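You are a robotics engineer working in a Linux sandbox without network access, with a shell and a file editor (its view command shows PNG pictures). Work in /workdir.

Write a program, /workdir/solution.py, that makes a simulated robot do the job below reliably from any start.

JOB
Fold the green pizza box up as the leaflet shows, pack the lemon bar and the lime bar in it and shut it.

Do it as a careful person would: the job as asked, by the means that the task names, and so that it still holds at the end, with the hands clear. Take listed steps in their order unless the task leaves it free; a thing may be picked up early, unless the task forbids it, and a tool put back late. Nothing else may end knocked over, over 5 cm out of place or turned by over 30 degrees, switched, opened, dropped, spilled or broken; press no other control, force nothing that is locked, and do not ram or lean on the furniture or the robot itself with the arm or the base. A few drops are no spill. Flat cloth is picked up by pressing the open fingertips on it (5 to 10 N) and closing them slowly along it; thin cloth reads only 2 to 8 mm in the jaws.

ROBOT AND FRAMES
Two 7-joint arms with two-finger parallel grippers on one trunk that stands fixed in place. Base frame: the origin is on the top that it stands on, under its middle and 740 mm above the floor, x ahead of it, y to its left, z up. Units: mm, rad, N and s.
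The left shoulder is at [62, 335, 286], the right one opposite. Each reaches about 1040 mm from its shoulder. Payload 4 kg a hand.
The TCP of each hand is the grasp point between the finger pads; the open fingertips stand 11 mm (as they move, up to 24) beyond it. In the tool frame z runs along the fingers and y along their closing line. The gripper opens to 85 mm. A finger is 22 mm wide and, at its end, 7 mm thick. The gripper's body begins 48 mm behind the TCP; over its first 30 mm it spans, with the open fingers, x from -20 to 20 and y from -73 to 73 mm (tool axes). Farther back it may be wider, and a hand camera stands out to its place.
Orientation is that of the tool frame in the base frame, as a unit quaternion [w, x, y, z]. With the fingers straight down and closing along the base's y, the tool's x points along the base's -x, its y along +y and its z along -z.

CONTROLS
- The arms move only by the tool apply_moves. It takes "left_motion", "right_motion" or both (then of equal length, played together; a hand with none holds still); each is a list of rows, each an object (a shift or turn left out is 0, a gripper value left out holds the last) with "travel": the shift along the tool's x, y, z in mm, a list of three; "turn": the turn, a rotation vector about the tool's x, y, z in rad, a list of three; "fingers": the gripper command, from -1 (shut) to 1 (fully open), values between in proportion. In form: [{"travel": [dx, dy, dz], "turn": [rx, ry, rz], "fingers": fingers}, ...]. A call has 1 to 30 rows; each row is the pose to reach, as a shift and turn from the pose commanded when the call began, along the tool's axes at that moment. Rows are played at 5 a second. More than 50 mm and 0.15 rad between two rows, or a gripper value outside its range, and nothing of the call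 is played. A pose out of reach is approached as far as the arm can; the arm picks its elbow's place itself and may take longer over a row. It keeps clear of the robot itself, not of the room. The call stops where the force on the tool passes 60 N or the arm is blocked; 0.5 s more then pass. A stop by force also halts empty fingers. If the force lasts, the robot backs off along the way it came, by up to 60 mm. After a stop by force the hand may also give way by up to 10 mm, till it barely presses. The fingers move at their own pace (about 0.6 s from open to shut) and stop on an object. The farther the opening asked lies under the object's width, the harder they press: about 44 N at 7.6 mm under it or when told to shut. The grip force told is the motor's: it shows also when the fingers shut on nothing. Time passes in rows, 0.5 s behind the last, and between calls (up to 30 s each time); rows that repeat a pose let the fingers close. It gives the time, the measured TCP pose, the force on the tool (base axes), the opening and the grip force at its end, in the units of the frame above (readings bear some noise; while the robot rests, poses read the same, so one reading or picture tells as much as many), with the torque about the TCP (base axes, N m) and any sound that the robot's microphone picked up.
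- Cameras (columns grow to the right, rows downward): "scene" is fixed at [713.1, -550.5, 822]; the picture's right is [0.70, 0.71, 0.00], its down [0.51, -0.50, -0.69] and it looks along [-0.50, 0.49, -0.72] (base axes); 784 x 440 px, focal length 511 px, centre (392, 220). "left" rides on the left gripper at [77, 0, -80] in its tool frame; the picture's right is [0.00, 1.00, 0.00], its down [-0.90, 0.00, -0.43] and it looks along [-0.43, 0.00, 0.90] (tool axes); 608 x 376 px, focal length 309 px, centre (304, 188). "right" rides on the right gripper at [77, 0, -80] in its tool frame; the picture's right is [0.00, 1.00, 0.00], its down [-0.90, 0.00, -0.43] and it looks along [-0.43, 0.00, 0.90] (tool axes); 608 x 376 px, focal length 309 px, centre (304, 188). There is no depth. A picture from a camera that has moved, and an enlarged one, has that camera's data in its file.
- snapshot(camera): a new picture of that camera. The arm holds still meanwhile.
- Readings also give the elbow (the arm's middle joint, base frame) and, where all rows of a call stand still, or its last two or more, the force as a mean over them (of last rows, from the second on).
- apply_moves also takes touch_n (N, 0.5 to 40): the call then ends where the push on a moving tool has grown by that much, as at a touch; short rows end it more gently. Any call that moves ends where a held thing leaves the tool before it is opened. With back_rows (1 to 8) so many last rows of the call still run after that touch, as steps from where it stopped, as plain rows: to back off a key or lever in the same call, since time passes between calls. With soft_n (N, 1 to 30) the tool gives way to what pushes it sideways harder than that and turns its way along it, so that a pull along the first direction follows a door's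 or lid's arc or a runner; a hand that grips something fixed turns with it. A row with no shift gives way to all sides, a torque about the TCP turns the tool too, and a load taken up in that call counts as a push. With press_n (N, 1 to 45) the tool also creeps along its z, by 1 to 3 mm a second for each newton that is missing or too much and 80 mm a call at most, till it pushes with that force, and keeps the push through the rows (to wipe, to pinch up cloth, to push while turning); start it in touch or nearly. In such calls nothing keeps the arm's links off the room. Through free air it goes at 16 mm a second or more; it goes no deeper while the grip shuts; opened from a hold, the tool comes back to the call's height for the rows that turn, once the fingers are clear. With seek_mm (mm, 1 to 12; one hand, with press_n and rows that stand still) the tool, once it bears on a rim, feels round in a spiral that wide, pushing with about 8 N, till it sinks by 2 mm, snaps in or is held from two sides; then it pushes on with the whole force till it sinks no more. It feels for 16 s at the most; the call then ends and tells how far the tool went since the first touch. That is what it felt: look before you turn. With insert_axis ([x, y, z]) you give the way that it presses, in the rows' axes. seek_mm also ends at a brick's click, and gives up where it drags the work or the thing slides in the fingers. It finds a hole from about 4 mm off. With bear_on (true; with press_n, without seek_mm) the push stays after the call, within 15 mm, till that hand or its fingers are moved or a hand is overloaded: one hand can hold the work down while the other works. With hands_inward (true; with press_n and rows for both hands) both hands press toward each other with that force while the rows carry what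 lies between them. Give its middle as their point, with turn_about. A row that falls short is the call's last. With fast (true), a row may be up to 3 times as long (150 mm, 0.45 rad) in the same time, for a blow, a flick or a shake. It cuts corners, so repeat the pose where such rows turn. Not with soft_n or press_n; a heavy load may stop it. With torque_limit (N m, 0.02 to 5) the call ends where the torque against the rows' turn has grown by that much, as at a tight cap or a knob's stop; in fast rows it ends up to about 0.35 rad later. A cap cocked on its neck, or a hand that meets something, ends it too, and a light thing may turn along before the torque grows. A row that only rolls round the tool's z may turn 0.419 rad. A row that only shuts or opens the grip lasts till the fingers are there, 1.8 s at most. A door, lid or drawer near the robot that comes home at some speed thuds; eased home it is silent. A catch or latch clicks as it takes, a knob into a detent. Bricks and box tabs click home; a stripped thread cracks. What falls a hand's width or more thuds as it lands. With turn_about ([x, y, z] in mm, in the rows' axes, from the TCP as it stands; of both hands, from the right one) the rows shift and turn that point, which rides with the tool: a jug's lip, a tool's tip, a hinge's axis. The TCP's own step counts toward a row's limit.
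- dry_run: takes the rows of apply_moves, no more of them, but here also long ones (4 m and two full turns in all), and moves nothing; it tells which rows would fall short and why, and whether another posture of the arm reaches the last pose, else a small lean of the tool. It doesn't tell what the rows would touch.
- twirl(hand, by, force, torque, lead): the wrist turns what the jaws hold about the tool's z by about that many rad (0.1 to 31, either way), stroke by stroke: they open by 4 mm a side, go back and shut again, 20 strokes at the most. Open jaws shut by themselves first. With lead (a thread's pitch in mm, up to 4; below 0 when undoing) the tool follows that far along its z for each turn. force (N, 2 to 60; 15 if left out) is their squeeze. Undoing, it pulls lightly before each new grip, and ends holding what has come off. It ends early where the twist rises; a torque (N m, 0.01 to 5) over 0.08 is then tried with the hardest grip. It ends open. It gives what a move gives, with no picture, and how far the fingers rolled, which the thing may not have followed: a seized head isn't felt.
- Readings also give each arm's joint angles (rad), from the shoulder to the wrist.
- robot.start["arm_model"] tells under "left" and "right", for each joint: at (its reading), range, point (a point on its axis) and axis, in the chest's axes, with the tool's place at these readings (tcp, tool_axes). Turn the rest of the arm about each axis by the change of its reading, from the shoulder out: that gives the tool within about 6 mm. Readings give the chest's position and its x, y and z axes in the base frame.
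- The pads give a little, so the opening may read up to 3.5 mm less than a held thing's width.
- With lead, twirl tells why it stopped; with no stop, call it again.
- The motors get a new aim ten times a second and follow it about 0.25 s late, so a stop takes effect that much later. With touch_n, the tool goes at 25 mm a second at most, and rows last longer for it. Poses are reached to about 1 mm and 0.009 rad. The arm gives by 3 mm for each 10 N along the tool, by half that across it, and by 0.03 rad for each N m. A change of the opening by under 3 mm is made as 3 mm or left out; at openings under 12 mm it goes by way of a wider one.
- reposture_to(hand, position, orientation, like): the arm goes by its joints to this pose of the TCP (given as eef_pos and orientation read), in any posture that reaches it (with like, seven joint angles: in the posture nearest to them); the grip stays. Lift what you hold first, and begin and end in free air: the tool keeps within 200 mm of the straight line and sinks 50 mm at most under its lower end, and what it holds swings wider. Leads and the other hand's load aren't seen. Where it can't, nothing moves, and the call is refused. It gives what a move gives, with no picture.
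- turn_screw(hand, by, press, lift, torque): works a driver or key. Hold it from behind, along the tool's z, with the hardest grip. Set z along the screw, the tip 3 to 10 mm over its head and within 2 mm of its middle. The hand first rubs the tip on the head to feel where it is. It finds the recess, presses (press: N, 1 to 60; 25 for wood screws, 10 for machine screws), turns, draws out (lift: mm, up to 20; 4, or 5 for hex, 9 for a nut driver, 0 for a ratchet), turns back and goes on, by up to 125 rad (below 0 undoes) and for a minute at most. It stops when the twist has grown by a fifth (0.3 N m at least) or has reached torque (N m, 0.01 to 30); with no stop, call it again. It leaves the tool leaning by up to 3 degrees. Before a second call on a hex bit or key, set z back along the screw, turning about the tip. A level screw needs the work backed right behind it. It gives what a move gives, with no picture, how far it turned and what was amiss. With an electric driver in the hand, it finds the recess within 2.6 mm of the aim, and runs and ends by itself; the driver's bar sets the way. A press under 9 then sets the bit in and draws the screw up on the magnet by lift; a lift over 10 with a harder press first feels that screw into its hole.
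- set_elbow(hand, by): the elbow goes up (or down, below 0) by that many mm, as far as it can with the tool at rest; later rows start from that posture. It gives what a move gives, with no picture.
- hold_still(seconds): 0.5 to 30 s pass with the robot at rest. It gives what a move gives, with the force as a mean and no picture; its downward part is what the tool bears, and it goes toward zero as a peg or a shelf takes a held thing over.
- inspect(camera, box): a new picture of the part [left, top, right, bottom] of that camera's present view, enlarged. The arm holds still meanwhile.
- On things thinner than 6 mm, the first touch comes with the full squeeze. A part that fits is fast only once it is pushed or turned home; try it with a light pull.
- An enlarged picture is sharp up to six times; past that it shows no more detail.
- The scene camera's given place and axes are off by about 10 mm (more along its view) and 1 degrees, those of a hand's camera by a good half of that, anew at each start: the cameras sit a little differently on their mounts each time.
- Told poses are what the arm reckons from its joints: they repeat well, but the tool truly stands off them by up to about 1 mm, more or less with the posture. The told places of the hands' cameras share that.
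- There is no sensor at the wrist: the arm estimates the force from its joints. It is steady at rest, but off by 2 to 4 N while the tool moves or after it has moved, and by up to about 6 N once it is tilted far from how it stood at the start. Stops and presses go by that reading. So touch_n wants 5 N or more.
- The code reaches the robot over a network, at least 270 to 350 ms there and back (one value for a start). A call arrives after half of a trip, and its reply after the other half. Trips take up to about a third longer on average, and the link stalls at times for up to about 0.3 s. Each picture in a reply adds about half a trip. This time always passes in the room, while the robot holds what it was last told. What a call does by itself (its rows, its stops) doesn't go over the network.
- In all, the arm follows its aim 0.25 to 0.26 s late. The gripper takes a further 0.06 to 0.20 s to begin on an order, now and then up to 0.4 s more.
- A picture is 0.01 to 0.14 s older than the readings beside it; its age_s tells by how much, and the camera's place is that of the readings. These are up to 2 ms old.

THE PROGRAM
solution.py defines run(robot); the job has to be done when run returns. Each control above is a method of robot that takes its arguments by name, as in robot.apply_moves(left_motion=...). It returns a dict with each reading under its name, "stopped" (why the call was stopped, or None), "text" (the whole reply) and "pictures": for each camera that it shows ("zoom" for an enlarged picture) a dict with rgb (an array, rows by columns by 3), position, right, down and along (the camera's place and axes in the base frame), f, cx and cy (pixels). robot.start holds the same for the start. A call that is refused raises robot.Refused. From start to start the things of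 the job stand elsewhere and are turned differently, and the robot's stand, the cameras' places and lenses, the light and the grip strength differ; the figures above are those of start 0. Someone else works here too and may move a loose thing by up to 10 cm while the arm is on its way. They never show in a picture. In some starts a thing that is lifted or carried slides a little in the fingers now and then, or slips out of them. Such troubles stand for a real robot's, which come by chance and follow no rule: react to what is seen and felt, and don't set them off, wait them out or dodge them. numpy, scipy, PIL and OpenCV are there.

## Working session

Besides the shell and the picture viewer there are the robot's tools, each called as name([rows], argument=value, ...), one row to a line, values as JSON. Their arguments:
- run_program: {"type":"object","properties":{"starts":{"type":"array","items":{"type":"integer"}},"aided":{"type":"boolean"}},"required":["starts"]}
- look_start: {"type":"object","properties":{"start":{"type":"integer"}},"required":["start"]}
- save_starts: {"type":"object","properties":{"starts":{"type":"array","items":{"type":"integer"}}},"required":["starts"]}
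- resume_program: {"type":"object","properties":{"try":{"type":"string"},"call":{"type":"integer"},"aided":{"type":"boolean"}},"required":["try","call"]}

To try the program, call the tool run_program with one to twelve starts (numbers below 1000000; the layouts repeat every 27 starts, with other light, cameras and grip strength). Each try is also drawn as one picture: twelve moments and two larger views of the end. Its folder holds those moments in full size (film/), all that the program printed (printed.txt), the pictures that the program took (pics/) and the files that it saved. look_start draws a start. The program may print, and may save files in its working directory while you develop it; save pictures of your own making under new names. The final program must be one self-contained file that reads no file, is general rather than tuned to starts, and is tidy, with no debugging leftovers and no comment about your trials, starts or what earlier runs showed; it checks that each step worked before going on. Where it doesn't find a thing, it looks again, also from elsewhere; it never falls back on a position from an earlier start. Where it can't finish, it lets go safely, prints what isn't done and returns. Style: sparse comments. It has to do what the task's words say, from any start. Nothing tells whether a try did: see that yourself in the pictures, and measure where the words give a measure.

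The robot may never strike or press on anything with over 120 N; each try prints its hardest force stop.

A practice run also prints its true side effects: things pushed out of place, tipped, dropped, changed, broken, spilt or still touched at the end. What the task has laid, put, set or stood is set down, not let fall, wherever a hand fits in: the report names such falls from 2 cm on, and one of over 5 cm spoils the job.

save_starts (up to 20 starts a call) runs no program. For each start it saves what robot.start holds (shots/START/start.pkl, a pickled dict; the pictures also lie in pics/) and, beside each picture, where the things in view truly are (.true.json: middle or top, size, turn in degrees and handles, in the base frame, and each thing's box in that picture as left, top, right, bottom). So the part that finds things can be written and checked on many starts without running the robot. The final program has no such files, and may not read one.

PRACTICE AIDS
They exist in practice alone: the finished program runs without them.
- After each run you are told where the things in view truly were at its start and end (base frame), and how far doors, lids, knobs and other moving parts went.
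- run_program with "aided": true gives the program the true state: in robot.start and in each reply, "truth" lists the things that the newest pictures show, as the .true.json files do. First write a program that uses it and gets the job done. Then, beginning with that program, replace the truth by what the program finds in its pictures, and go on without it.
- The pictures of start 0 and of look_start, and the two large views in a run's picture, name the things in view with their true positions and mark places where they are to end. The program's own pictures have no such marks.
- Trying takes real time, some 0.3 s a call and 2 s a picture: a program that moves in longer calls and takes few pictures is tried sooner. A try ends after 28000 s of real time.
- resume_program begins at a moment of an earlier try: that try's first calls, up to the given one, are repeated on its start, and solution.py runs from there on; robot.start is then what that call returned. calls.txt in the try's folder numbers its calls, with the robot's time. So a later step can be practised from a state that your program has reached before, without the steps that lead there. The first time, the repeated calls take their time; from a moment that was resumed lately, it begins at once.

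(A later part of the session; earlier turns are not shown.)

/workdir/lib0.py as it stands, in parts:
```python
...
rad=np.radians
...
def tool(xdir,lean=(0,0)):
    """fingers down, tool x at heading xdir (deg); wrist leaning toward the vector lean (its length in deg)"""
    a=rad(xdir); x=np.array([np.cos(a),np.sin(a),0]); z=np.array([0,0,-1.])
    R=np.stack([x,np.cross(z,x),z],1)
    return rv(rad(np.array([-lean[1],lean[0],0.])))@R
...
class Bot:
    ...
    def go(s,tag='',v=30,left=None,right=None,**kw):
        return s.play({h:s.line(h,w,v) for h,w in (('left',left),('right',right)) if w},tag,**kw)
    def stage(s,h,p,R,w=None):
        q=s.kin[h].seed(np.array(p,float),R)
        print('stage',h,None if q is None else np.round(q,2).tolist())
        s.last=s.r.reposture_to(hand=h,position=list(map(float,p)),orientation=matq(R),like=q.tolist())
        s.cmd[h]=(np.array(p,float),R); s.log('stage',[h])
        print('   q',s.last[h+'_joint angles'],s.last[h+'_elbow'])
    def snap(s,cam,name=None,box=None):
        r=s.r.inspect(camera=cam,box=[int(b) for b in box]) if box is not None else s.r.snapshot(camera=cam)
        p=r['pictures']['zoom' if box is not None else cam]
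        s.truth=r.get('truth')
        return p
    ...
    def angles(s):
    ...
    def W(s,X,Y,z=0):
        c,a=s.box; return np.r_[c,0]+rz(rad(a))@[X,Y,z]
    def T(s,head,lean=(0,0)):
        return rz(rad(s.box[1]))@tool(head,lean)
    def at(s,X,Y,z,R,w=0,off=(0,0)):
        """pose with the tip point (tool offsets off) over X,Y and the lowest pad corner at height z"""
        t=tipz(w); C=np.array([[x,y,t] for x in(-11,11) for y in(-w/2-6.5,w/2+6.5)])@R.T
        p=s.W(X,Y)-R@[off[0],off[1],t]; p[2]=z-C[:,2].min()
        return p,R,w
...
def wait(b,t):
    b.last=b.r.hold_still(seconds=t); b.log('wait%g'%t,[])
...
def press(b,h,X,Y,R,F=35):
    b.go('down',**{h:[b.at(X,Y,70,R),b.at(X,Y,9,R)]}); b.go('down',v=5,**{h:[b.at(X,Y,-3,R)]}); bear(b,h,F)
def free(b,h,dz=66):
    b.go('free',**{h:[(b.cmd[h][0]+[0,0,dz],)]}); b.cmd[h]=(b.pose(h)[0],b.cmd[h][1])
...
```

resume_program(try="045_start26", call=204, aided=true)

```text
start 26: the program crashed; ended at 491 s after 16 calls; force stops 0; side effects: lemon bar broken; gift is still touched; picture: runs/047_start26/film.png
truly, at the start (base frame, mm): green pizza box middle [203.0, -123.0, 2.0], turned 179.0 degrees; lemon bar middle [242.0, 140.0, 10.0], turned -119.0 degrees; green pizza box inside top [203.0, -125.0, 3.0], turned 179.0 degrees; lime bar middle [19.0, 144.0, 10.0], turned 160.0 degrees; green pizza box left back ear middle [303.0, -231.0, 2.0], turned to 0.0 degrees (shut 90.0, open 0.0); green pizza box left lid wing middle [291.0, -337.0, 2.0], turned to 0.0 degrees (shut 90.0, open 0.0); green pizza box left front ear middle [307.0, -17.0, 2.0], turned to -0.0 degrees (shut 90.0, open 0.0); green pizza box left side middle [305.0, -125.0, 2.0], turned to -0.0 degrees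 (shut 90.0, open 0.0); green pizza box lid middle [200.0, -332.0, 2.0], turned to 0.0 degrees (shut 90.0, open 0.0); green pizza box back wall middle [201.0, -230.0, 2.0], turned to -0.0 degrees (shut 90.0, open 0.0); green pizza box inner wall middle [206.0, 42.0, 2.0], turned to 0.0 degrees (shut 90.0, open 0.0); green pizza box lid flap middle [198.0, -429.0, 2.0], turned to 0.0 degrees (shut 90.0, open 0.0); green pizza box wall top middle [205.0, 13.0, 2.0], turned to -0.0 degrees (shut 90.0, open 0.0); green pizza box front wall middle [205.0, -16.0, 2.0], turned to -0.0 degrees (shut 90.0, open 0.0); green pizza box right lid wing middle [108.0, -334.0, 2.0], turned to 0.0 degrees (shut 90.0, open 0.0); green pizza box right back ear middle [99.0, -228.0, 2.0], turned to 0.0 degrees (shut 90.0, open 0.0)
truly, at the end (base frame, mm): green pizza box middle [200.0, 78.0, 1.0], turned 180.0 degrees; lemon bar middle [168.0, 77.0, 12.0], turned 180.0 degrees; green pizza box inside top [200.0, 76.0, 3.0], turned 180.0 degrees; lime bar middle [19.0, 144.0, 10.0], turned 160.0 degrees; green pizza box left side middle [277.0, 77.0, 27.0], turned to 88.8 degrees (shut 90.0, open 0.0); green pizza box left back ear middle [248.0, -3.0, 28.0], turned to 85.8 degrees (shut 90.0, open 0.0); green pizza box inner wall middle [200.0, 152.0, 28.0], turned to 97.5 degrees (shut 90.0, open 0.0); green pizza box wall top middle [200.0, 156.0, 53.0], turned to 81.6 degrees (shut 90.0, open 0.0); green pizza box right back ear middle [151.0, 1.0, 27.0], turned to 93.8 degrees (shut 90.0, open 0.0); green pizza box right side middle [123.0, 78.0, 27.0], turned to 89.4 degrees (shut 90.0, open 0.0); green pizza box back wall middle [199.0, -30.0, 2.0], turned to 0.2 degrees (shut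 90.0, open 0.0); green pizza box right front ear middle [153.0, 156.0, 27.0], turned to 89.6 degrees (shut 90.0, open 0.0); green pizza box lid middle [199.0, -132.0, 2.0], turned to -0.2 degrees (shut 90.0, open 0.0); green pizza box left lid wing middle [269.0, -135.0, 21.0], turned to 96.8 degrees (shut 90.0, open 0.0); green pizza box right lid wing middle [129.0, -135.0, 21.0], turned to 97.1 degrees (shut 90.0, open 0.0); green pizza box lid flap middle [199.0, -204.0, 22.0], turned to 101.3 degrees (shut 90.0, open 0.0)
truly, parts that move: green pizza box left back ear turns from 90 (shut) to 0 (open) degrees: 0 at the start, 0 to 85.8 on the way, 85.8 at the end; green pizza box left lid wing turns from 90 (shut) to 0 (open) degrees: 0 at the start, 0 to 96.8 on the way, 96.8 at the end; green pizza box left front ear turns from 90 (shut) to 0 (open) degrees: -0 at the start, -0 to -0 on the way, -0 at the end; green pizza box left side turns from 90 (shut) to 0 (open) degrees: -0 at the start, -0 to 88.8 on the way, 88.8 at the end; green pizza box lid turns from 90 (shut) to 0 (open) degrees: 0 at the start, -0.2 to 6.1 on the way, -0.2 at the end; green pizza box back wall turns from 90 (shut) to 0 (open) degrees: -0 at the start, -0 to 8.3 on the way, 0.2 at the end; green pizza box inner wall turns from 90 (shut) to 0 (open) degrees: 0 at the start, 0 to 97.5 on the way, 97.5 at the end; green pizza box lid flap turns from 90 (shut) to 0 (open) degrees: 0 at the start, 0 to 101.4 on the way, 101.3 at the end
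      T: pizza box=[200, 78, 2]y-180 lemon bar=[168, 77, 13]y-180 lime bar=[19, 144, 10]y160 LF=101 RLW=97 LLW=97 RS=89 IW=97 WT=82 FW=90
[463] bear |L e(0 0 0) w0 F(0 5 34) |R F(-3 0 0)
      T: pizza box=[200, 78, 1]y-180 lemon bar=[168, 77, 12]y-180 L=-0
[466] in |L F(0 5 34) |R e(3 0 0) w0 F(4 -2 2)
[467] lift |L F(0 4 34) |R e(2 1 1) w0 F(3 -1 -2)
      T: pizza box=[200, 78, 1]y180 BW=8 L=6
[469] again |L F(0 4 34) |R e(1 0 0) w0 F(0 0 1)
      T: BW=0 L=-0
[472] lift |L F(0 4 34) |R e(0 0 1) w0 F(-1 -2 0)
[474] lift |L F(0 4 34) |R e(0 0 0) w0 F(0 -1 0)
[480] wait5 |L F(0 4 34) |R F(0 -1 0)
      T: lemon bar=[168, 77, 12]y180 IW=98
[482] off |L F(0 4 34) |R e(1 0 0) w0 F(-4 0 1)
[485] wait2 |L F(0 4 34) |R F(-4 0 1)
[491] lift |L F(0 3 34) |R e(0 -10 1) w0 F(-2 -2 0) right hand out of reach, approached as far as the arm can: row 10 (row 10: the arm would meet the other arm; short by 10.0 mm and 0.0 rad)
{'left': ([0.169, 1.351, -1.539, 2.321, 1.466, 1.372, 2.236], [465.1, 272.0, 384.1]), 'right': ([1.089, 0.213, 0.04, 1.958, -0.101, 1.019, -2.569], [106.2, -253.9, 697.3])}
Traceback (most recent call last):
  File "solution.py", line 244, in run
    b.go('lift',v=20,right=arc([(50,205),(60,199),(70,195),(80,190),(90,185)]))
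    ~~~~^^^^^^^^^^^^^^^^^^^^^^^^^^^^^^^^^^^^^^^^^^^^^^^^^^^^^^^^^^^^^^^^^^^^^^^
  File "solution.py", line 113, in go
    return s.play({h:s.line(h,w,v) for h,w in (('left',left),('right',right)) if w},tag,**kw)
           ~~~~~~^^^^^^^^^^^^^^^^^^^^^^^^^^^^^^^^^^^^^^^^^^^^^^^^^^^^^^^^^^^^^^^^^^^^^^^^^^^^
  File "solution.py", line 85, in play
    print({h:(s.last[h+'_joint angles'],s.last[h+'_elbow']) for h in HANDS}); raise Short()
                                                                              ^^^^^^^^^^^^^
<run_path>.Short
```

```bash
cd /workdir; cat > e36.py <<'EOF'
def run(robot):
    b=Bot(robot); b.snap('scene'); b.angles(); b.box=b.tbox
    G=b.T(180)
    Q=lambda d,a,z=0:b.at(-73.5-d,81.5+186*np.cos(rad(a)),z+186*np.sin(rad(a)),G,0,(-11,0))
    H=b.T(0)
    b.go('to',right=[b.at(-70,300,75,b.T(135,(-13,0))),Q(15,0,70),Q(8,0,20)])
    b.stage('left',*b.at(-10,50,90,H)[:2])
    press(b,'left',-10,50,H,38)
    b.go('to',v=6,right=[Q(8,0,.3)])
    b.go('in',v=5,right=[Q(-4,0,.3)])
    b.go('lift',v=15,right=[Q(-4.5,a) for a in (6,13,20)]); 
    b.go('lift',v=20,right=[Q(-5,a) for a in (30,40,50,58)]); wait(b,2)
    b.go('off',v=20,right=[Q(15,58)]); wait(b,1)
    free(b,'left',60); b.box=b.tbox
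    press(b,'left',-10,-30,b.T(0,(6,0)),20)
    R=b.T(90,(-13,0))
    P=lambda u,z:b.at(-45,81.5+u,z,R,0,(-11,0))
    arc=lambda A:[P(200*np.cos(rad(a))+1.5,180*np.sin(rad(a))) for a in A]
    b.go('to',right=[b.at(-100,300,170,b.T(135,(-13,0))),P(215,140),P(215,50)])
    b.go('raise',v=20,right=arc([17,25,35,45]))
    b.go('raise',v=20,right=arc([55,65,75,85,92])); wait(b,5)
    b.go('back',v=20,right=arc([80,70,60,50,40])); wait(b,3)
    b.go('raise',v=20,right=arc([50,60,70,80,90]))
    free(b,'left',70); b.box=b.tbox
    Q=lambda A,r=128:[P(-r*np.sin(rad(a))+1.5*np.cos(rad(a)),52.5+r*np.cos(rad(a))+1.5*np.sin(rad(a))) for a in A]
    b.go('to',left=[([330,330,150],tool(90,(15,0)))])
    b.go('shut',v=15,right=Q([10,20,30,40]))
    b.go('shut',v=15,right=Q([50,60,68]))
    b.go('shut',v=10,right=Q([74,80]))
    b.go('shut',v=10,right=Q([85,90]))
    b.go('shut',v=10,right=Q([92.5])); wait(b,8)
    b.go('off',v=15,right=Q([85,70,50])); wait(b,5)
EOF
cat lib0.py e36.py > solution.py
```

```text
(no output)
```

resume_program(try="045_start26", call=204, aided=true)

```text
start 26: the program crashed; ended at 483 s after 15 calls; force stops 0; side effects: lemon bar broken; picture: runs/048_start26/film.png
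truly, at the start (base frame, mm): green pizza box middle [203.0, -123.0, 2.0], turned 179.0 degrees; lemon bar middle [242.0, 140.0, 10.0], turned -119.0 degrees; green pizza box inside top [203.0, -125.0, 3.0], turned 179.0 degrees; lime bar middle [19.0, 144.0, 10.0], turned 160.0 degrees; green pizza box left back ear middle [303.0, -231.0, 2.0], turned to 0.0 degrees (shut 90.0, open 0.0); green pizza box left lid wing middle [291.0, -337.0, 2.0], turned to 0.0 degrees (shut 90.0, open 0.0); green pizza box left front ear middle [307.0, -17.0, 2.0], turned to -0.0 degrees (shut 90.0, open 0.0); green pizza box left side middle [305.0, -125.0, 2.0], turned to -0.0 degrees (shut 90.0, open 0.0); green pizza box lid middle [200.0, -332.0, 2.0], turned to 0.0 degrees (shut 90.0, open 0.0); green pizza box back wall middle [201.0, -230.0, 2.0], turned to -0.0 degrees (shut 90.0, open 0.0); green pizza box inner wall middle [206.0, 42.0, 2.0], turned to 0.0 degrees (shut 90.0, open 0.0); green pizza box lid flap middle [198.0, -429.0, 2.0], turned to 0.0 degrees (shut 90.0, open 0.0); green pizza box wall top middle [205.0, 13.0, 2.0], turned to -0.0 degrees (shut 90.0, open 0.0); green pizza box front wall middle [205.0, -16.0, 2.0], turned to -0.0 degrees (shut 90.0, open 0.0); green pizza box right lid wing middle [108.0, -334.0, 2.0], turned to 0.0 degrees (shut 90.0, open 0.0); green pizza box right back ear middle [99.0, -228.0, 2.0], turned to 0.0 degrees (shut 90.0, open 0.0)
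truly, at the end (base frame, mm): green pizza box middle [198.0, 147.0, 2.0], turned 168.0 degrees; lemon bar middle [167.0, 156.0, 13.0], turned 169.0 degrees; green pizza box inside top [198.0, 146.0, 3.0], turned 168.0 degrees; lime bar middle [19.0, 144.0, 10.0], turned 160.0 degrees; green pizza box wall top middle [214.0, 224.0, 53.0], turned to 81.7 degrees (shut 90.0, open 0.0); green pizza box left side middle [274.0, 132.0, 27.0], turned to 88.9 degrees (shut 90.0, open 0.0); green pizza box inner wall middle [214.0, 220.0, 28.0], turned to 97.4 degrees (shut 90.0, open 0.0); green pizza box right side middle [123.0, 163.0, 27.0], turned to 89.4 degrees (shut 90.0, open 0.0); green pizza box left back ear middle [230.0, 59.0, 28.0], turned to 86.3 degrees (shut 90.0, open 0.0); green pizza box right back ear middle [136.0, 83.0, 27.0], turned to 94.1 degrees (shut 90.0, open 0.0); green pizza box back wall middle [176.0, 42.0, 2.0], turned to -0.0 degrees (shut 90.0, open 0.0); green pizza box left lid wing middle [223.0, -75.0, 21.0], turned to 96.7 degrees (shut 90.0, open 0.0); green pizza box lid flap middle [141.0, -128.0, 22.0], turned to 101.2 degrees (shut 90.0, open 0.0); green pizza box lid middle [156.0, -58.0, 2.0], turned to 0.0 degrees (shut 90.0, open 0.0); green pizza box right lid wing middle [87.0, -47.0, 21.0], turned to 97.0 degrees (shut 90.0, open 0.0)
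truly, parts that move: green pizza box left back ear turns from 90 (shut) to 0 (open) degrees: 0 at the start, 0 to 86.3 on the way, 86.3 at the end; green pizza box left lid wing turns from 90 (shut) to 0 (open) degrees: 0 at the start, 0 to 96.8 on the way, 96.7 at the end; green pizza box left front ear turns from 90 (shut) to 0 (open) degrees: -0 at the start, -0 to -0 on the way, -0 at the end; green pizza box left side turns from 90 (shut) to 0 (open) degrees: -0 at the start, -0 to 88.9 on the way, 88.9 at the end; green pizza box lid turns from 90 (shut) to 0 (open) degrees: 0 at the start, 0 to 0.1 on the way, 0 at the end; green pizza box back wall turns from 90 (shut) to 0 (open) degrees: -0 at the start, -0 to -0 on the way, -0 at the end; green pizza box inner wall turns from 90 (shut) to 0 (open) degrees: 0 at the start, 0 to 97.4 on the way, 97.4 at the end; green pizza box lid flap turns from 90 (shut) to 0 (open) degrees: 0 at the start, 0 to 101.4 on the way, 101.2 at the end
      T: pizza box=[200, 78, 2]y-180 lemon bar=[168, 77, 13]y-180 lime bar=[19, 144, 10]y160 LF=101 RLW=97 LLW=97 RS=89 IW=97 WT=82 FW=90
stage left [1.1, 0.37, -0.01, 2.14, 0.01, 0.63, 2.03]
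[462] stage |L e(0 0 0) w0 F(1 -1 -1) |R F(-4 0 0)
      T: pizza box=[198, 147, 2]y168 lemon bar=[167, 156, 13]y169
   q [1.1, 0.374, -0.007, 2.138, 0.002, 0.634, 2.037] [135.1, 196.0, 678.0]
[467] bear |L e(0 0 0) w0 F(-4 6 37) |R F(-4 0 0)
[470] in |L F(-4 6 37) |R e(0 0 0) w0 F(0 -1 1)
[472] lift |L F(-4 6 37) |R e(0 0 0) w0 F(-2 -1 0)
[474] lift |L F(-4 6 37) |R e(0 0 0) w0 F(-1 -1 -1)
[477] wait2 |L F(-4 6 37) |R F(-1 -2 -1)
[478] off |L F(-4 6 37) |R e(1 -1 0) w0 F(-3 0 0)
[480] wait1 |L F(-4 6 37) |R F(-3 0 0)
[483] down |L e(-1 -23 57) w0 F(1 -3 -2) |R F(-3 0 0) left hand out of reach, approached as far as the arm can: row 5 (row 5: joint 4 at its end (1 is at the shoulder); short by 24.0 mm and 0.035 rad)
{'left': ([0.717, 0.262, -0.269, 2.527, 0.421, 0.325, 1.941], [145.0, 263.8, 692.9]), 'right': ([0.738, 0.223, -0.016, 2.056, 0.003, 0.864, -0.759], [133.2, -270.9, 696.1])}
Traceback (most recent call last):
  File "solution.py", line 240, in run
    press(b,'left',-10,-30,b.T(0,(6,0)),20)
    ~~~~~^^^^^^^^^^^^^^^^^^^^^^^^^^^^^^^^^^
  File "solution.py", line 219, in press
    b.go('down',**{h:[b.at(X,Y,70,R),b.at(X,Y,9,R)]}); b.go('down',v=5,**{h:[b.at(X,Y,-3,R)]}); bear(b,h,F)
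    ~~~~^^^^^^^^^^^^^^^^^^^^^^^^^^^^^^^^^^^^^^^^^^^^^
  File "solution.py", line 113, in go
    return s.play({h:s.line(h,w,v) for h,w in (('left',left),('right',right)) if w},tag,**kw)
           ~~~~~~^^^^^^^^^^^^^^^^^^^^^^^^^^^^^^^^^^^^^^^^^^^^^^^^^^^^^^^^^^^^^^^^^^^^^^^^^^^^
  File "solution.py", line 85, in play
    print({h:(s.last[h+'_joint angles'],s.last[h+'_elbow']) for h in HANDS}); raise Short()
                                                                              ^^^^^^^^^^^^^
<run_path>.Short
```

```bash
cd /workdir; python - <<'EOF'
s=open('e36.py').read()
s=s.replace("b.stage('left',*b.at(-10,50,90,H)[:2])","b.go(left=[b.at(-10,50,170,b.T(-60))]); b.stage('left',*b.at(-10,50,170,H)[:2])")
open('e36.py','w').write(s)
EOF
cat lib0.py e36.py > solution.py
```

```text
(no output)
```

resume_program(try="045_start26", call=204, aided=true)

```text
start 26: the program crashed; ended at 519 s after 27 calls; force stops 0; side effects: lemon bar broken; picture: runs/049_start26/film.png
truly, at the start (base frame, mm): green pizza box middle [203.0, -123.0, 2.0], turned 179.0 degrees; lemon bar middle [242.0, 140.0, 10.0], turned -119.0 degrees; green pizza box inside top [203.0, -125.0, 3.0], turned 179.0 degrees; lime bar middle [19.0, 144.0, 10.0], turned 160.0 degrees; green pizza box left back ear middle [303.0, -231.0, 2.0], turned to 0.0 degrees (shut 90.0, open 0.0); green pizza box left lid wing middle [291.0, -337.0, 2.0], turned to 0.0 degrees (shut 90.0, open 0.0); green pizza box left front ear middle [307.0, -17.0, 2.0], turned to -0.0 degrees (shut 90.0, open 0.0); green pizza box left side middle [305.0, -125.0, 2.0], turned to -0.0 degrees (shut 90.0, open 0.0); green pizza box lid middle [200.0, -332.0, 2.0], turned to 0.0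 degrees (shut 90.0, open 0.0); green pizza box back wall middle [201.0, -230.0, 2.0], turned to -0.0 degrees (shut 90.0, open 0.0); green pizza box inner wall middle [206.0, 42.0, 2.0], turned to 0.0 degrees (shut 90.0, open 0.0); green pizza box lid flap middle [198.0, -429.0, 2.0], turned to 0.0 degrees (shut 90.0, open 0.0); green pizza box wall top middle [205.0, 13.0, 2.0], turned to -0.0 degrees (shut 90.0, open 0.0); green pizza box front wall middle [205.0, -16.0, 2.0], turned to -0.0 degrees (shut 90.0, open 0.0); green pizza box right lid wing middle [108.0, -334.0, 2.0], turned to 0.0 degrees (shut 90.0, open 0.0); green pizza box right back ear middle [99.0, -228.0, 2.0], turned to 0.0 degrees (shut 90.0, open 0.0)
truly, at the end (base frame, mm): green pizza box middle [200.0, 77.0, 2.0], turned 179.0 degrees; lemon bar middle [169.0, 76.0, 13.0], turned 180.0 degrees; green pizza box inside top [200.0, 75.0, 3.0], turned 179.0 degrees; lime bar middle [19.0, 144.0, 10.0], turned 160.0 degrees; green pizza box left back ear middle [248.0, -4.0, 28.0], turned to 86.0 degrees (shut 90.0, open 0.0); green pizza box left lid wing middle [268.0, -125.0, 60.0], turned to 96.7 degrees (shut 90.0, open 0.0); green pizza box back wall middle [199.0, -29.0, 9.0], turned to 17.8 degrees (shut 90.0, open 0.0); green pizza box left side middle [277.0, 76.0, 27.0], turned to 88.8 degrees (shut 90.0, open 0.0); green pizza box lid middle [198.0, -127.0, 40.0], turned to -0.2 degrees (shut 90.0, open 0.0); green pizza box right back ear middle [151.0, 1.0, 27.0], turned to 93.8 degrees (shut 90.0, open 0.0); green pizza box right lid wing middle [129.0, -123.0, 60.0], turned to 97.0 degrees (shut 90.0, open 0.0); green pizza box lid flap middle [198.0, -189.0, 82.0], turned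 to 101.6 degrees (shut 90.0, open 0.0); green pizza box left front ear middle [249.0, 155.0, 28.0], turned to 89.6 degrees (shut 90.0, open 0.0); green pizza box wall top middle [201.0, 155.0, 53.0], turned to 81.6 degrees (shut 90.0, open 0.0); green pizza box right side middle [123.0, 77.0, 27.0], turned to 89.4 degrees (shut 90.0, open 0.0); green pizza box front wall middle [201.0, 158.0, 27.0], turned to 89.5 degrees (shut 90.0, open 0.0)
truly, parts that move: green pizza box left back ear turns from 90 (shut) to 0 (open) degrees: 0 at the start, 0 to 86 on the way, 86 at the end; green pizza box left lid wing turns from 90 (shut) to 0 (open) degrees: 0 at the start, 0 to 96.8 on the way, 96.7 at the end; green pizza box left front ear turns from 90 (shut) to 0 (open) degrees: -0 at the start, -0 to 89.6 on the way, 89.6 at the end; green pizza box left side turns from 90 (shut) to 0 (open) degrees: -0 at the start, -0 to 88.8 on the way, 88.8 at the end; green pizza box lid turns from 90 (shut) to 0 (open) degrees: 0 at the start, -2.8 to 12.1 on the way, -0.2 at the end; green pizza box back wall turns from 90 (shut) to 0 (open) degrees: -0 at the start, -0 to 48.7 on the way, 17.8 at the end; green pizza box inner wall turns from 90 (shut) to 0 (open) degrees: 0 at the start, 0 to 97.5 on the way, 97.5 at the end; green pizza box lid flap turns from 90 (shut) to 0 (open) degrees: 0 at the start, 0 to 101.7 on the way, 101.6 at the end
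.025] [106.9, 254.1, 697.2]
      T: lemon bar=[168, 77, 12]y-180 L=-0
[470] bear |L e(0 0 0) w0 F(-1 5 37) |R F(-4 0 1)
      T: pizza box=[200, 78, 1]y-180
[473] in |L F(-1 5 37) |R e(4 0 0) w0 F(6 -4 -1)
[475] lift |L F(-1 4 36) |R e(2 0 1) w0 F(3 -2 -2)
      T: pizza box=[200, 78, 1]y180 lemon bar=[168, 77, 12]y180 BW=13 L=9
[477] lift |L F(-2 3 36) |R e(2 -1 0) w0 F(4 -4 0)
      T: pizza box=[200, 77, 1]y179 BW=49 L=12
[480] wait2 |L F(-2 3 36) |R F(3 -4 1)
      T: lemon bar=[168, 77, 12]y179
[481] off |L F(-2 3 36) |R e(1 -1 0) w0 F(-3 -2 1)
      T: BW=13 L=-3
[483] wait1 |L F(-2 3 36) |R F(-3 -2 1)
      T: lemon bar=[168, 77, 12]y180
      T: pizza box=[200, 77, 2]y179 lemon bar=[169, 77, 13]y180
      T: lemon bar=[169, 76, 13]y180 IW=98
[489] bear |L e(0 0 0) w0 F(1 1 18) |R F(-3 -2 1)
      T: lemon bar=[169, 76, 12]y180
      T: pizza box=[200, 77, 1]y179
[495] raise |L F(1 1 21) |R e(1 0 1) w0 F(-3 -3 -1)
      T: LF=102 L=-0 BW=18
[498] raise |L F(1 1 21) |R e(1 0 0) w0 F(-1 -1 -1)
[504] wait5 |L F(1 1 21) |R F(-1 -1 -1)
[507] back |L F(1 1 21) |R e(1 0 0) w0 F(-2 -1 3)
[510] wait3 |L F(1 1 21) |R F(-2 -1 3)
[514] raise |L F(1 1 21) |R e(1 0 0) w0 F(-3 -2 0)
      T: pizza box=[200, 77, 2]y179 lemon bar=[169, 76, 13]y180
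[519] to |L e(-3 -6 0) w0 F(0 -1 -1) |R F(-3 -2 0) left hand out of reach, approached as far as the arm can: row 12 (row 12: joint 6, 7 at its end (1 is at the shoulder); short by 7.0 mm and 0.035 rad)
{'left': ([-0.667, 1.552, -2.133, 2.063, 0.979, 2.047, 3.065], [380.9, 602.1, 299.0]), 'right': ([0.974, 0.347, 0.14, 1.815, -0.244, 1.147, -2.306], [144.9, -214.2, 681.0])}
Traceback (most recent call last):
  File "solution.py", line 251, in run
    b.go('to',left=[([330,330,150],tool(90,(15,0)))])
    ~~~~^^^^^^^^^^^^^^^^^^^^^^^^^^^^^^^^^^^^^^^^^^^^^
  File "solution.py", line 113, in go
    return s.play({h:s.line(h,w,v) for h,w in (('left',left),('right',right)) if w},tag,**kw)
           ~~~~~~^^^^^^^^^^^^^^^^^^^^^^^^^^^^^^^^^^^^^^^^^^^^^^^^^^^^^^^^^^^^^^^^^^^^^^^^^^^^
  File "solution.py", line 85, in play
    print({h:(s.last[h+'_joint angles'],s.last[h+'_elbow']) for h in HANDS}); raise Short()
                                                                              ^^^^^^^^^^^^^
<run_path>.Short
```

```bash
cd /workdir; cat > e37.py <<'EOF'
def run(robot):
    b=Bot(robot); b.snap('scene'); b.angles(); b.box=b.tbox
    G=b.T(180)
    Q=lambda d,a,z=0:b.at(-73.5-d,81.5+186*np.cos(rad(a)),z+186*np.sin(rad(a)),G,0,(-11,0))
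    H=b.T(0)
    b.go('to',right=[b.at(-70,300,75,b.T(135,(-13,0))),Q(15,0,70),Q(8,0,20)])
    b.go(left=[b.at(-10,50,170,b.T(-60))]); b.stage('left',*b.at(-10,20,170,H)[:2])
    press(b,'left',-10,-20,H,38)
    b.go('to',v=6,right=[Q(8,0,.3)])
    b.go('in',v=5,right=[Q(-3.5,0,.3)])
    b.go('lift',v=15,right=[Q(-4,a) for a in (6,13,20)]); 
    b.go('lift',v=20,right=[Q(-4.5,a) for a in (30,40,50,60)])
    b.go('lift',v=20,right=[Q(-5,a) for a in (70,80,90,98)]); wait(b,6)
    b.go('off',v=20,right=[Q(-5,a) for a in (85,75,65,55)]+[Q(15,55)]); wait(b,3)
    free(b,'left',70); b.box=b.tbox
    b.go(left=[b.at(-10,-20,170,H)]); b.stage('left',np.array([400,330,200.]),tool(90))
    R=b.T(90,(-13,0))
    P=lambda u,z:b.at(-10,81.5+u,z,R,0,(-11,0))
    arc=lambda A:[P(200*np.cos(rad(a))+1.5,180*np.sin(rad(a))) for a in A]
    b.go('to',right=[b.at(-100,300,170,b.T(135,(-13,0))),P(205,140),P(205,80)])
    b.go('raise',v=20,right=arc([27,35,45,55]))
    b.go('raise',v=20,right=arc([65,75,85,90]))
    Q=lambda A,r=128:[P(-r*np.sin(rad(a))+1.5*np.cos(rad(a)),52.5+r*np.cos(rad(a))+1.5*np.sin(rad(a))) for a in A]
    b.go('shut',v=15,right=Q([10,20,30,40]))
    b.go('shut',v=15,right=Q([50,60,68]))
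    b.go('shut',v=10,right=Q([74,80]))
    b.go('shut',v=10,right=Q([85,90]))
    b.go('shut',v=10,right=Q([92.5])); wait(b,8)
    b.go('off',v=15,right=Q([85,70,50])); wait(b,5)
EOF
cat lib0.py e37.py > solution.py
```

```text
(no output)
```

resume_program(try="045_start26", call=204, aided=true)

```text
start 26: the program ran to its end; ended at 541 s after 29 calls; force stops 0; side effects: lemon bar broken; picture: runs/050_start26/film.png
truly, at the start (base frame, mm): green pizza box middle [203.0, -123.0, 2.0], turned 179.0 degrees; lemon bar middle [242.0, 140.0, 10.0], turned -119.0 degrees; green pizza box inside top [203.0, -125.0, 3.0], turned 179.0 degrees; lime bar middle [19.0, 144.0, 10.0], turned 160.0 degrees; green pizza box left back ear middle [303.0, -231.0, 2.0], turned to 0.0 degrees (shut 90.0, open 0.0); green pizza box left lid wing middle [291.0, -337.0, 2.0], turned to 0.0 degrees (shut 90.0, open 0.0); green pizza box left front ear middle [307.0, -17.0, 2.0], turned to -0.0 degrees (shut 90.0, open 0.0); green pizza box left side middle [305.0, -125.0, 2.0], turned to -0.0 degrees (shut 90.0, open 0.0); green pizza box lid middle [200.0, -332.0, 2.0], turned to 0.0 degrees (shut 90.0, open 0.0); green pizza box back wall middle [201.0, -230.0, 2.0], turned to -0.0 degrees (shut 90.0, open 0.0); green pizza box inner wall middle [206.0, 42.0, 2.0], turned to 0.0 degrees (shut 90.0, open 0.0); green pizza box lid flap middle [198.0, -429.0, 2.0], turned to 0.0 degrees (shut 90.0, open 0.0); green pizza box wall top middle [205.0, 13.0, 2.0], turned to -0.0 degrees (shut 90.0, open 0.0); green pizza box front wall middle [205.0, -16.0, 2.0], turned to -0.0 degrees (shut 90.0, open 0.0); green pizza box right lid wing middle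 [108.0, -334.0, 2.0], turned to 0.0 degrees (shut 90.0, open 0.0); green pizza box right back ear middle [99.0, -228.0, 2.0], turned to 0.0 degrees (shut 90.0, open 0.0)
truly, at the end (base frame, mm): green pizza box middle [200.0, 78.0, 2.0], turned 180.0 degrees; lemon bar middle [168.0, 77.0, 13.0], turned 180.0 degrees; green pizza box inside top [200.0, 76.0, 3.0], turned 180.0 degrees; lime bar middle [19.0, 144.0, 10.0], turned 160.0 degrees; green pizza box wall top middle [200.0, 156.0, 53.0], turned to 81.7 degrees (shut 90.0, open 0.0); green pizza box left side middle [277.0, 77.0, 27.0], turned to 88.8 degrees (shut 90.0, open 0.0); green pizza box inner wall middle [200.0, 152.0, 28.0], turned to 97.5 degrees (shut 90.0, open 0.0); green pizza box front wall middle [200.0, 159.0, 27.0], turned to 89.5 degrees (shut 90.0, open 0.0); green pizza box left front ear middle [248.0, 156.0, 28.0], turned to 89.6 degrees (shut 90.0, open 0.0); green pizza box left back ear middle [248.0, -3.0, 28.0], turned to 85.9 degrees (shut 90.0, open 0.0); green pizza box right side middle [123.0, 78.0, 27.0], turned to 89.4 degrees (shut 90.0, open 0.0); green pizza box right back ear middle [151.0, 1.0, 27.0], turned to 93.8 degrees (shut 90.0, open 0.0); green pizza box back wall middle [199.0, -29.0, 5.0], turned to 8.3 degrees (shut 90.0, open 0.0); green pizza box left lid wing middle [269.0, -132.0, 36.0], turned to 96.8 degrees (shut 90.0, open 0.0); green pizza box lid middle [199.0, -131.0, 16.0], turned to -2.7 degrees (shut 90.0, open 0.0); green pizza box right lid wing middle [129.0, -132.0, 36.0], turned to 97.0 degrees (shut 90.0, open 0.0)
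truly, parts that move: green pizza box left back ear turns from 90 (shut) to 0 (open) degrees: 0 at the start, 0 to 85.9 on the way, 85.9 at the end; green pizza box left lid wing turns from 90 (shut) to 0 (open) degrees: 0 at the start, 0 to 96.9 on the way, 96.8 at the end; green pizza box left front ear turns from 90 (shut) to 0 (open) degrees: -0 at the start, -0 to 89.6 on the way, 89.6 at the end; green pizza box left side turns from 90 (shut) to 0 (open) degrees: -0 at the start, -0 to 88.8 on the way, 88.8 at the end; green pizza box lid turns from 90 (shut) to 0 (open) degrees: 0 at the start, -2.7 to 9 on the way, -2.7 at the end; green pizza box back wall turns from 90 (shut) to 0 (open) degrees: -0 at the start, -0 to 13.1 on the way, 8.3 at the end; green pizza box inner wall turns from 90 (shut) to 0 (open) degrees: 0 at the start, 0 to 97.5 on the way, 97.5 at the end; green pizza box lid flap turns from 90 (shut) to 0 (open) degrees: 0 at the start, 0 to 101.4 on the way, 100.9 at the end
      T: pizza box=[200, 78, 2]y-180 lemon bar=[168, 77, 13]y-180 lime bar=[19, 144, 10]y160 LF=101 RLW=97 LLW=97 RS=89 IW=97 WT=82 FW=90
stage left [1.04, 0.16, -0.02, 2.09, 0.01, 0.89, 2.07]
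[464] stage |L e(0 0 0) w0 F(0 -1 1) |R F(-4 -1 0)
   q [0.953, 0.162, -0.124, 2.091, 0.026, 0.89, 2.051] [103.0, 278.0, 701.0]
[470] bear |L e(0 0 0) w0 F(-2 4 40) |R F(-4 -1 0)
      T: pizza box=[200, 78, 1]y-180 lemon bar=[168, 77, 12]y-180 L=-0
[473] in |L F(-2 4 40) |R e(4 0 0) w0 F(4 -1 0)
[475] lift |L F(-2 3 40) |R e(2 0 0) w0 F(3 -2 -3)
      T: pizza box=[199, 78, 1]y180 lemon bar=[168, 77, 12]y180 L=9 BW=13
[477] lift |L F(-3 3 40) |R e(1 0 0) w0 F(0 -2 0)
      T: BW=8 L=-3
[479] lift |L F(-2 3 40) |R e(0 0 0) w0 F(-3 -3 1)
[486] wait6 |L F(-1 2 37) |R F(-3 -3 1)
      T: pizza box=[200, 78, 1]y180 IW=98
[489] off |L F(-1 2 37) |R e(1 -1 0) w0 F(-3 -1 1)
[493] wait3 |L F(-1 2 37) |R F(-3 -1 1)
      T: pizza box=[200, 78, 2]y180 lemon bar=[168, 77, 13]y180
stage left [-0.11, 0.22, -0.13, 2.0, 0.04, 0.93, -1.61]
[508] stage |L e(0 0 0) w0 F(0 0 0) |R F(-3 -1 1)
   q [-0.086, 0.213, -0.094, 1.998, 0.021, 0.929, -1.592] [147.9, 342.8, 697.2]
[513] raise |L F(0 0 0) |R e(1 0 1) w0 F(-2 -2 -1)
[516] raise |L F(0 0 0) |R e(1 0 0) w0 F(-3 0 -2)
[518] shut |L F(0 0 0) |R e(1 0 0) w0 F(-2 0 1)
[520] shut |L F(0 0 0) |R e(1 0 0) w0 F(-1 -1 1)
[522] shut |L F(0 0 0) |R e(1 0 0) w0 F(-3 -1 1)
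[523] shut |L F(0 0 0) |R e(1 0 0) w0 F(-3 -1 1)
[524] shut |L F(0 0 0) |R e(1 0 0) w0 F(-2 -2 1)
[533] wait8 |L F(0 0 0) |R F(-2 -1 1)
[535] off |L F(0 0 0) |R e(1 0 0) w0 F(0 1 -1)
[541] wait5 |L F(0 0 0) |R F(0 1 -1)
```

```bash
cd /workdir; cat > e38.py <<'EOF'
def run(robot):
    b=Bot(robot); b.snap('scene'); b.angles(); b.box=b.tbox
    H=b.T(0)
    def Q(a,lean,w,d=28):
        f=rad(90+lean); root=np.array([81.5+203.5*np.cos(rad(a)),1.5+203.5*np.sin(rad(a))])
        R=b.T(180,(0,-lean)); t=root+d*np.array([np.cos(f),np.sin(f)])
        return b.W(-30,*t)-R@[0,0,24],R,w
    b.go('to',right=[b.at(-40,290,75,b.T(135,(-13,-5))),Q(0,15,30,70)])
    b.go(left=[b.at(-10,50,170,b.T(-60))]); b.stage('left',*b.at(-10,20,170,H)[:2])
    press(b,'left',-10,-20,H,15)
    b.go('to',right=[Q(0,15,30,22)]); b.go('pinch',right=[Q(0,18,0,22),(None,),(None,)])
    b.go('lift',v=15,right=[Q(a,18+a*.55,0,22) for a in (6,13,20,27)]); wait(b,3)
    b.go('lower',v=15,right=[Q(a,18+a*.55,0,22) for a in (20,11)])
    b.go('open',right=[(None,None,30),(None,),(None,),Q(11,24,30,70)])
    R=b.T(90,(-14,0))
    P=lambda u,z:b.at(-30,81.5+u,z,R,0,(-11,0))
    arc=lambda A:[P(202*np.cos(rad(a))+1.5*np.sin(rad(a)),max(3,203*np.sin(rad(a))-18)) for a in A]
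    b.go('to',right=[b.at(-40,300,110,b.T(135,(-14,-5))),P(222,100),P(222,5)])
    b.go('raise',v=12,right=arc([6,12,18,25]))
    b.go('raise',v=20,right=arc([35,45,55]))
    b.go('raise',v=20,right=arc([65,75,85,92])); wait(b,5)
    b.go('back',v=20,right=arc([80,70,60,50,40,30])); wait(b,3)
    free(b,'left',70); b.box=b.tbox
    b.go(left=[b.at(-10,-20,170,H)]); b.stage('left',np.array([400,330,200.]),tool(90))
    b.go('raise',v=20,right=arc([35,45,55]))
    b.go('raise',v=20,right=arc([65,75,85,90]))
    Q=lambda A,r=128:[P(-r*np.sin(rad(a))+1.5*np.cos(rad(a)),52.5+r*np.cos(rad(a))+1.5*np.sin(rad(a))) for a in A]
    b.go('shut',v=15,right=Q([10,20,30,40]))
    b.go('shut',v=15,right=Q([50,60,68]))
    b.go('shut',v=10,right=Q([74,80]))
    b.go('shut',v=10,right=Q([85,90]))
    b.go('shut',v=10,right=Q([92.5])); wait(b,8)
    b.go('off',v=15,right=Q([85,70,50])); wait(b,5)
EOF
cat lib0.py e38.py > solution.py
```

```text
(no output)
```

resume_program(try="045_start26", call=204, aided=true)

```text
start 26: the program crashed; ended at 456 s after 2 calls; force stops 0; side effects: lemon bar broken; picture: runs/051_start26/film.png
truly, at the start (base frame, mm): green pizza box middle [203.0, -123.0, 2.0], turned 179.0 degrees; lemon bar middle [242.0, 140.0, 10.0], turned -119.0 degrees; green pizza box inside top [203.0, -125.0, 3.0], turned 179.0 degrees; lime bar middle [19.0, 144.0, 10.0], turned 160.0 degrees; green pizza box left back ear middle [303.0, -231.0, 2.0], turned to 0.0 degrees (shut 90.0, open 0.0); green pizza box left lid wing middle [291.0, -337.0, 2.0], turned to 0.0 degrees (shut 90.0, open 0.0); green pizza box left front ear middle [307.0, -17.0, 2.0], turned to -0.0 degrees (shut 90.0, open 0.0); green pizza box left side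 middle [305.0, -125.0, 2.0], turned to -0.0 degrees (shut 90.0, open 0.0); green pizza box lid middle [200.0, -332.0, 2.0], turned to 0.0 degrees (shut 90.0, open 0.0); green pizza box back wall middle [201.0, -230.0, 2.0], turned to -0.0 degrees (shut 90.0, open 0.0); green pizza box inner wall middle [206.0, 42.0, 2.0], turned to 0.0 degrees (shut 90.0, open 0.0); green pizza box lid flap middle [198.0, -429.0, 2.0], turned to 0.0 degrees (shut 90.0, open 0.0); green pizza box wall top middle [205.0, 13.0, 2.0], turned to -0.0 degrees (shut 90.0, open 0.0); green pizza box front wall middle [205.0, -16.0, 2.0], turned to -0.0 degrees (shut 90.0, open 0.0); green pizza box right lid wing middle [108.0, -334.0, 2.0], turned to 0.0 degrees (shut 90.0, open 0.0); green pizza box right back ear middle [99.0, -228.0, 2.0], turned to 0.0 degrees (shut 90.0, open 0.0)
truly, at the end (base frame, mm): green pizza box middle [200.0, 78.0, 2.0], turned -180.0 degrees; lemon bar middle [168.0, 77.0, 13.0], turned -180.0 degrees; lime bar middle [19.0, 144.0, 10.0], turned 160.0 degrees; green pizza box lid middle [201.0, -131.0, 2.0], turned to 0.0 degrees (shut 90.0, open 0.0); green pizza box lid flap middle [201.0, -203.0, 22.0], turned to 101.4 degrees (shut 90.0, open 0.0); green pizza box right lid wing middle [131.0, -134.0, 21.0], turned to 97.1 degrees (shut 90.0, open 0.0); green pizza box left lid wing middle [270.0, -134.0, 21.0], turned to 96.8 degrees (shut 90.0, open 0.0); green pizza box back wall middle [200.0, -29.0, 2.0], turned to -0.0 degrees (shut 90.0, open 0.0); green pizza box right back ear middle [152.0, 2.0, 27.0], turned to 93.8 degrees (shut 90.0, open 0.0); green pizza box right side middle [123.0, 78.0, 27.0], turned to 89.4 degrees (shut 90.0,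 open 0.0); green pizza box inner wall middle [200.0, 153.0, 28.0], turned to 97.4 degrees (shut 90.0, open 0.0); green pizza box wall top middle [200.0, 157.0, 53.0], turned to 81.7 degrees (shut 90.0, open 0.0); green pizza box front wall middle [200.0, 160.0, 27.0], turned to 89.5 degrees (shut 90.0, open 0.0); leaflet middle [-207.0, -176.0, 133.0], turned 92.0 degrees
truly, parts that move: green pizza box left back ear turns from 90 (shut) to 0 (open) degrees: 0 at the start, 0 to 0 on the way, 0 at the end; green pizza box left lid wing turns from 90 (shut) to 0 (open) degrees: 0 at the start, 0 to 96.8 on the way, 96.8 at the end; green pizza box left front ear turns from 90 (shut) to 0 (open) degrees: -0 at the start, -0 to -0 on the way, -0 at the end; green pizza box left side turns from 90 (shut) to 0 (open) degrees: -0 at the start, -0 to -0 on the way, -0 at the end; green pizza box lid turns from 90 (shut) to 0 (open) degrees: 0 at the start, 0 to 0 on the way, 0 at the end; green pizza box back wall turns from 90 (shut) to 0 (open) degrees: -0 at the start, -0 to -0 on the way, -0 at the end; green pizza box inner wall turns from 90 (shut) to 0 (open) degrees: 0 at the start, 0 to 97.4 on the way, 97.4 at the end; green pizza box lid flap turns from 90 (shut) to 0 (open) degrees: 0 at the start, 0 to 101.4 on the way, 101.4 at the end
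      T: pizza box=[200, 78, 2]y-180 lemon bar=[168, 77, 13]y-180 lime bar=[19, 144, 10]y160 LF=101 RLW=97 LLW=97 RS=89 IW=97 WT=82 FW=90
[456] to |L F(1 0 -1) |R e(6 -9 3) w30 F(-3 -3 1) right hand out of reach, approached as far as the arm can: row 11 (row 11: the arm would meet the other arm; short by 5.0 mm and 0.14 rad)
{'left': ([0.463, 1.295, -1.58, 1.976, 1.48, 1.34, 2.25], [425.9, 161.0, 406.0]), 'right': ([0.873, 0.372, 0.106, 2.316, 0.091, 0.686, -1.108], [162.9, -216.1, 678.0])}
Traceback (most recent call last):
  File "solution.py", line 233, in run
    b.go('to',right=[b.at(-40,290,75,b.T(135,(-13,-5))),Q(0,15,30,70)])
    ~~~~^^^^^^^^^^^^^^^^^^^^^^^^^^^^^^^^^^^^^^^^^^^^^^^^^^^^^^^^^^^^^^^
  File "solution.py", line 113, in go
    return s.play({h:s.line(h,w,v) for h,w in (('left',left),('right',right)) if w},tag,**kw)
           ~~~~~~^^^^^^^^^^^^^^^^^^^^^^^^^^^^^^^^^^^^^^^^^^^^^^^^^^^^^^^^^^^^^^^^^^^^^^^^^^^^
  File "solution.py", line 85, in play
    print({h:(s.last[h+'_joint angles'],s.last[h+'_elbow']) for h in HANDS}); raise Short()
                                                                              ^^^^^^^^^^^^^
<run_path>.Short
```

```bash
cd /workdir; python - <<'EOF'
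s=open('e38.py').read()
a="    b.go('to',right=[b.at(-40,290,75,b.T(135,(-13,-5))),Q(0,15,30,70)])\n"
s=s.replace(a,'')
s=s.replace("    press(b,'left',-10,-20,H,15)\n","    press(b,'left',10,-20,H,15)\n"+a)
open('e38.py','w').write(s)
EOF
cat lib0.py e38.py > solution.py
```

```text
(no output)
```

resume_program(try="045_start26", call=204, aided=true)

```text
start 26: the program ran to its end; ended at 551 s after 33 calls; force stops 1, the hardest at 60 N; side effects: lemon bar broken; picture: runs/052_start26/film.png
truly, at the start (base frame, mm): green pizza box middle [203.0, -123.0, 2.0], turned 179.0 degrees; lemon bar middle [242.0, 140.0, 10.0], turned -119.0 degrees; green pizza box inside top [203.0, -125.0, 3.0], turned 179.0 degrees; lime bar middle [19.0, 144.0, 10.0], turned 160.0 degrees; green pizza box left back ear middle [303.0, -231.0, 2.0], turned to 0.0 degrees (shut 90.0, open 0.0); green pizza box left lid wing middle [291.0, -337.0, 2.0], turned to 0.0 degrees (shut 90.0, open 0.0); green pizza box left front ear middle [307.0, -17.0, 2.0], turned to -0.0 degrees (shut 90.0, open 0.0); green pizza box left side middle [305.0, -125.0, 2.0], turned to -0.0 degrees (shut 90.0, open 0.0); green pizza box lid middle [200.0, -332.0, 2.0], turned to 0.0 degrees (shut 90.0, open 0.0); green pizza box back wall middle [201.0, -230.0, 2.0], turned to -0.0 degrees (shut 90.0, open 0.0); green pizza box inner wall middle [206.0, 42.0, 2.0], turned to 0.0 degrees (shut 90.0, open 0.0); green pizza box lid flap middle [198.0, -429.0, 2.0], turned to 0.0 degrees (shut 90.0, open 0.0); green pizza box wall top middle [205.0, 13.0, 2.0], turned to -0.0 degrees (shut 90.0, open 0.0); green pizza box front wall middle [205.0, -16.0, 2.0], turned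 to -0.0 degrees (shut 90.0, open 0.0); green pizza box right lid wing middle [108.0, -334.0, 2.0], turned to 0.0 degrees (shut 90.0, open 0.0); green pizza box right back ear middle [99.0, -228.0, 2.0], turned to 0.0 degrees (shut 90.0, open 0.0)
truly, at the end (base frame, mm): green pizza box middle [199.0, 82.0, 2.0], turned -180.0 degrees; lemon bar middle [167.0, 81.0, 10.0], turned -180.0 degrees; green pizza box inside top [199.0, 80.0, 3.0], turned -180.0 degrees; lime bar middle [19.0, 144.0, 10.0], turned 160.0 degrees; green pizza box wall top middle [199.0, 160.0, 53.0], turned to 81.6 degrees (shut 90.0, open 0.0); green pizza box left side middle [276.0, 82.0, 27.0], turned to 88.8 degrees (shut 90.0, open 0.0); green pizza box left front ear middle [247.0, 160.0, 28.0], turned to 89.6 degrees (shut 90.0, open 0.0); green pizza box inner wall middle [199.0, 156.0, 28.0], turned to 97.5 degrees (shut 90.0, open 0.0); green pizza box left back ear middle [248.0, 1.0, 28.0], turned to 85.8 degrees (shut 90.0, open 0.0); green pizza box front wall middle [199.0, 163.0, 27.0], turned to 89.5 degrees (shut 90.0, open 0.0); green pizza box right side middle [122.0, 81.0, 27.0], turned to 89.4 degrees (shut 90.0, open 0.0); green pizza box right back ear middle [151.0, 5.0, 27.0], turned to 93.8 degrees (shut 90.0, open 0.0); green pizza box back wall middle [200.0, -26.0, 3.0], turned to 2.3 degrees (shut 90.0, open 0.0); green pizza box left lid wing middle [270.0, -126.0, 36.0], turned to 96.7 degrees (shut 90.0, open 0.0); green pizza box lid middle [200.0, -127.0, 16.0], turned to 7.3 degrees (shut 90.0, open 0.0); green pizza box right lid wing middle [130.0, -127.0, 36.0], turned to 97.0 degrees (shut 90.0, open 0.0)
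truly, parts that move: green pizza box left back ear turns from 90 (shut) to 0 (open) degrees: 0 at the start, 0 to 85.8 on the way, 85.8 at the end; green pizza box left lid wing turns from 90 (shut) to 0 (open) degrees: 0 at the start, 0 to 96.8 on the way, 96.7 at the end; green pizza box left front ear turns from 90 (shut) to 0 (open) degrees: -0 at the start, -0 to 89.6 on the way, 89.6 at the end; green pizza box left side turns from 90 (shut) to 0 (open) degrees: -0 at the start, -0 to 88.8 on the way, 88.8 at the end; green pizza box lid turns from 90 (shut) to 0 (open) degrees: 0 at the start, -1.8 to 13.8 on the way, 7.3 at the end; green pizza box back wall turns from 90 (shut) to 0 (open) degrees: -0 at the start, -0 to 18.5 on the way, 2.3 at the end; green pizza box inner wall turns from 90 (shut) to 0 (open) degrees: 0 at the start, 0 to 97.5 on the way, 97.5 at the end; green pizza box lid flap turns from 90 (shut) to 0 (open) degrees: 0 at the start, 0 to 111.9 on the way, 101.5 at the end
      T: pizza box=[200, 78, 2]y-180 lemon bar=[168, 77, 13]y-180 lime bar=[19, 144, 10]y160 LF=101 RLW=97 LLW=97 RS=89 IW=97 WT=82 FW=90
stage left [1.04, 0.16, -0.02, 2.09, 0.01, 0.89, 2.07]
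[461] stage |L e(0 0 0) w0 F(0 -1 -2) |R F(-2 0 1)
   q [0.984, 0.161, -0.091, 2.089, 0.021, 0.892, 2.053] [102.1, 277.0, 701.0]
[463] down |L e(0 -1 13) w0 F(1 -1 0) |R F(-2 0 1) STOP row 7 (left hand): the force on the tool passed its limit at 60 
      T: lemon bar=[168, 77, 12]y-180 L=-1 BW=1
      T: pizza box=[200, 78, 1]y-180 lemon bar=[168, 77, 9]y-180 BW=0 L=-0
[466] bear |L e(0 0 0) w0 F(-1 0 16) |R F(-2 0 1)
      T: pizza box=[200, 78, 2]y-180
[472] pinch |L F(-1 0 15) |R e(0 0 1) w3 F(0 -3 0)
      T: LF=108 L=0
[475] lift |L F(-1 0 16) |R e(0 0 0) w3 F(0 -1 -3)
      T: LF=92 L=12 BW=18
[479] wait3 |L F(-1 0 16) |R F(-1 -1 -3)
      T: L=11 BW=19
[480] lower |L F(-1 0 15) |R e(0 0 1) w3 F(-2 -2 1)
      T: LF=102 L=3 BW=9
[483] open |L F(-1 0 15) |R e(0 -1 1) w30 F(-1 -2 0)
      T: LF=101 BW=2 L=-2
      T: IW=98
[489] raise |L F(0 2 15) |R e(0 -3 1) w0 F(1 -12 3)
      T: pizza box=[199, 82, 1]y-180 lemon bar=[167, 81, 9]y-180 LF=112 L=14 BW=9
[491] raise |L F(1 2 14) |R e(0 0 0) w0 F(-2 -2 -1)
      T: pizza box=[199, 82, 2]y-180 BW=2 LF=102 L=7
[494] raise |L F(1 2 14) |R e(0 0 0) w0 F(-2 -2 2)
[499] wait5 |L F(0 2 14) |R F(-2 -2 2)
[503] back |L F(0 2 14) |R e(-1 0 0) w0 F(0 2 0)
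[506] wait3 |L F(0 2 14) |R F(0 2 0)
      T: lemon bar=[167, 81, 10]y-180
stage left [-0.11, 0.22, -0.13, 2.0, 0.04, 0.93, -1.61]
[521] stage |L e(0 -1 -1) w0 F(2 -3 0) |R F(0 2 0)
   q [-0.115, 0.218, -0.133, 1.997, 0.033, 0.932, -1.606] [148.9, 346.1, 697.2]
[523] raise |L F(2 -3 0) |R e(0 -1 1) w0 F(-3 -1 -1)
[525] raise |L F(2 -3 0) |R e(0 1 0) w0 F(0 -4 1)
[528] shut |L F(2 -3 0) |R e(-1 0 -1) w0 F(-2 -4 1)
[530] shut |L F(2 -3 0) |R e(0 0 0) w0 F(-1 -4 0)
[531] shut |L F(2 -3 0) |R e(-1 0 0) w0 F(-3 -3 2)
[533] shut |L F(2 -3 0) |R e(0 0 0) w0 F(-2 -2 2)
[534] shut |L F(2 -3 0) |R e(0 0 0) w0 F(-2 -2 1)
[543] wait8 |L F(1 -3 0) |R F(-2 -2 1)
[545] off |L F(1 -3 0) |R e(0 -1 1) w0 F(-1 -1 -2)
[551] wait5 |L F(2 -2 0) |R F(-1 -1 -1)
```

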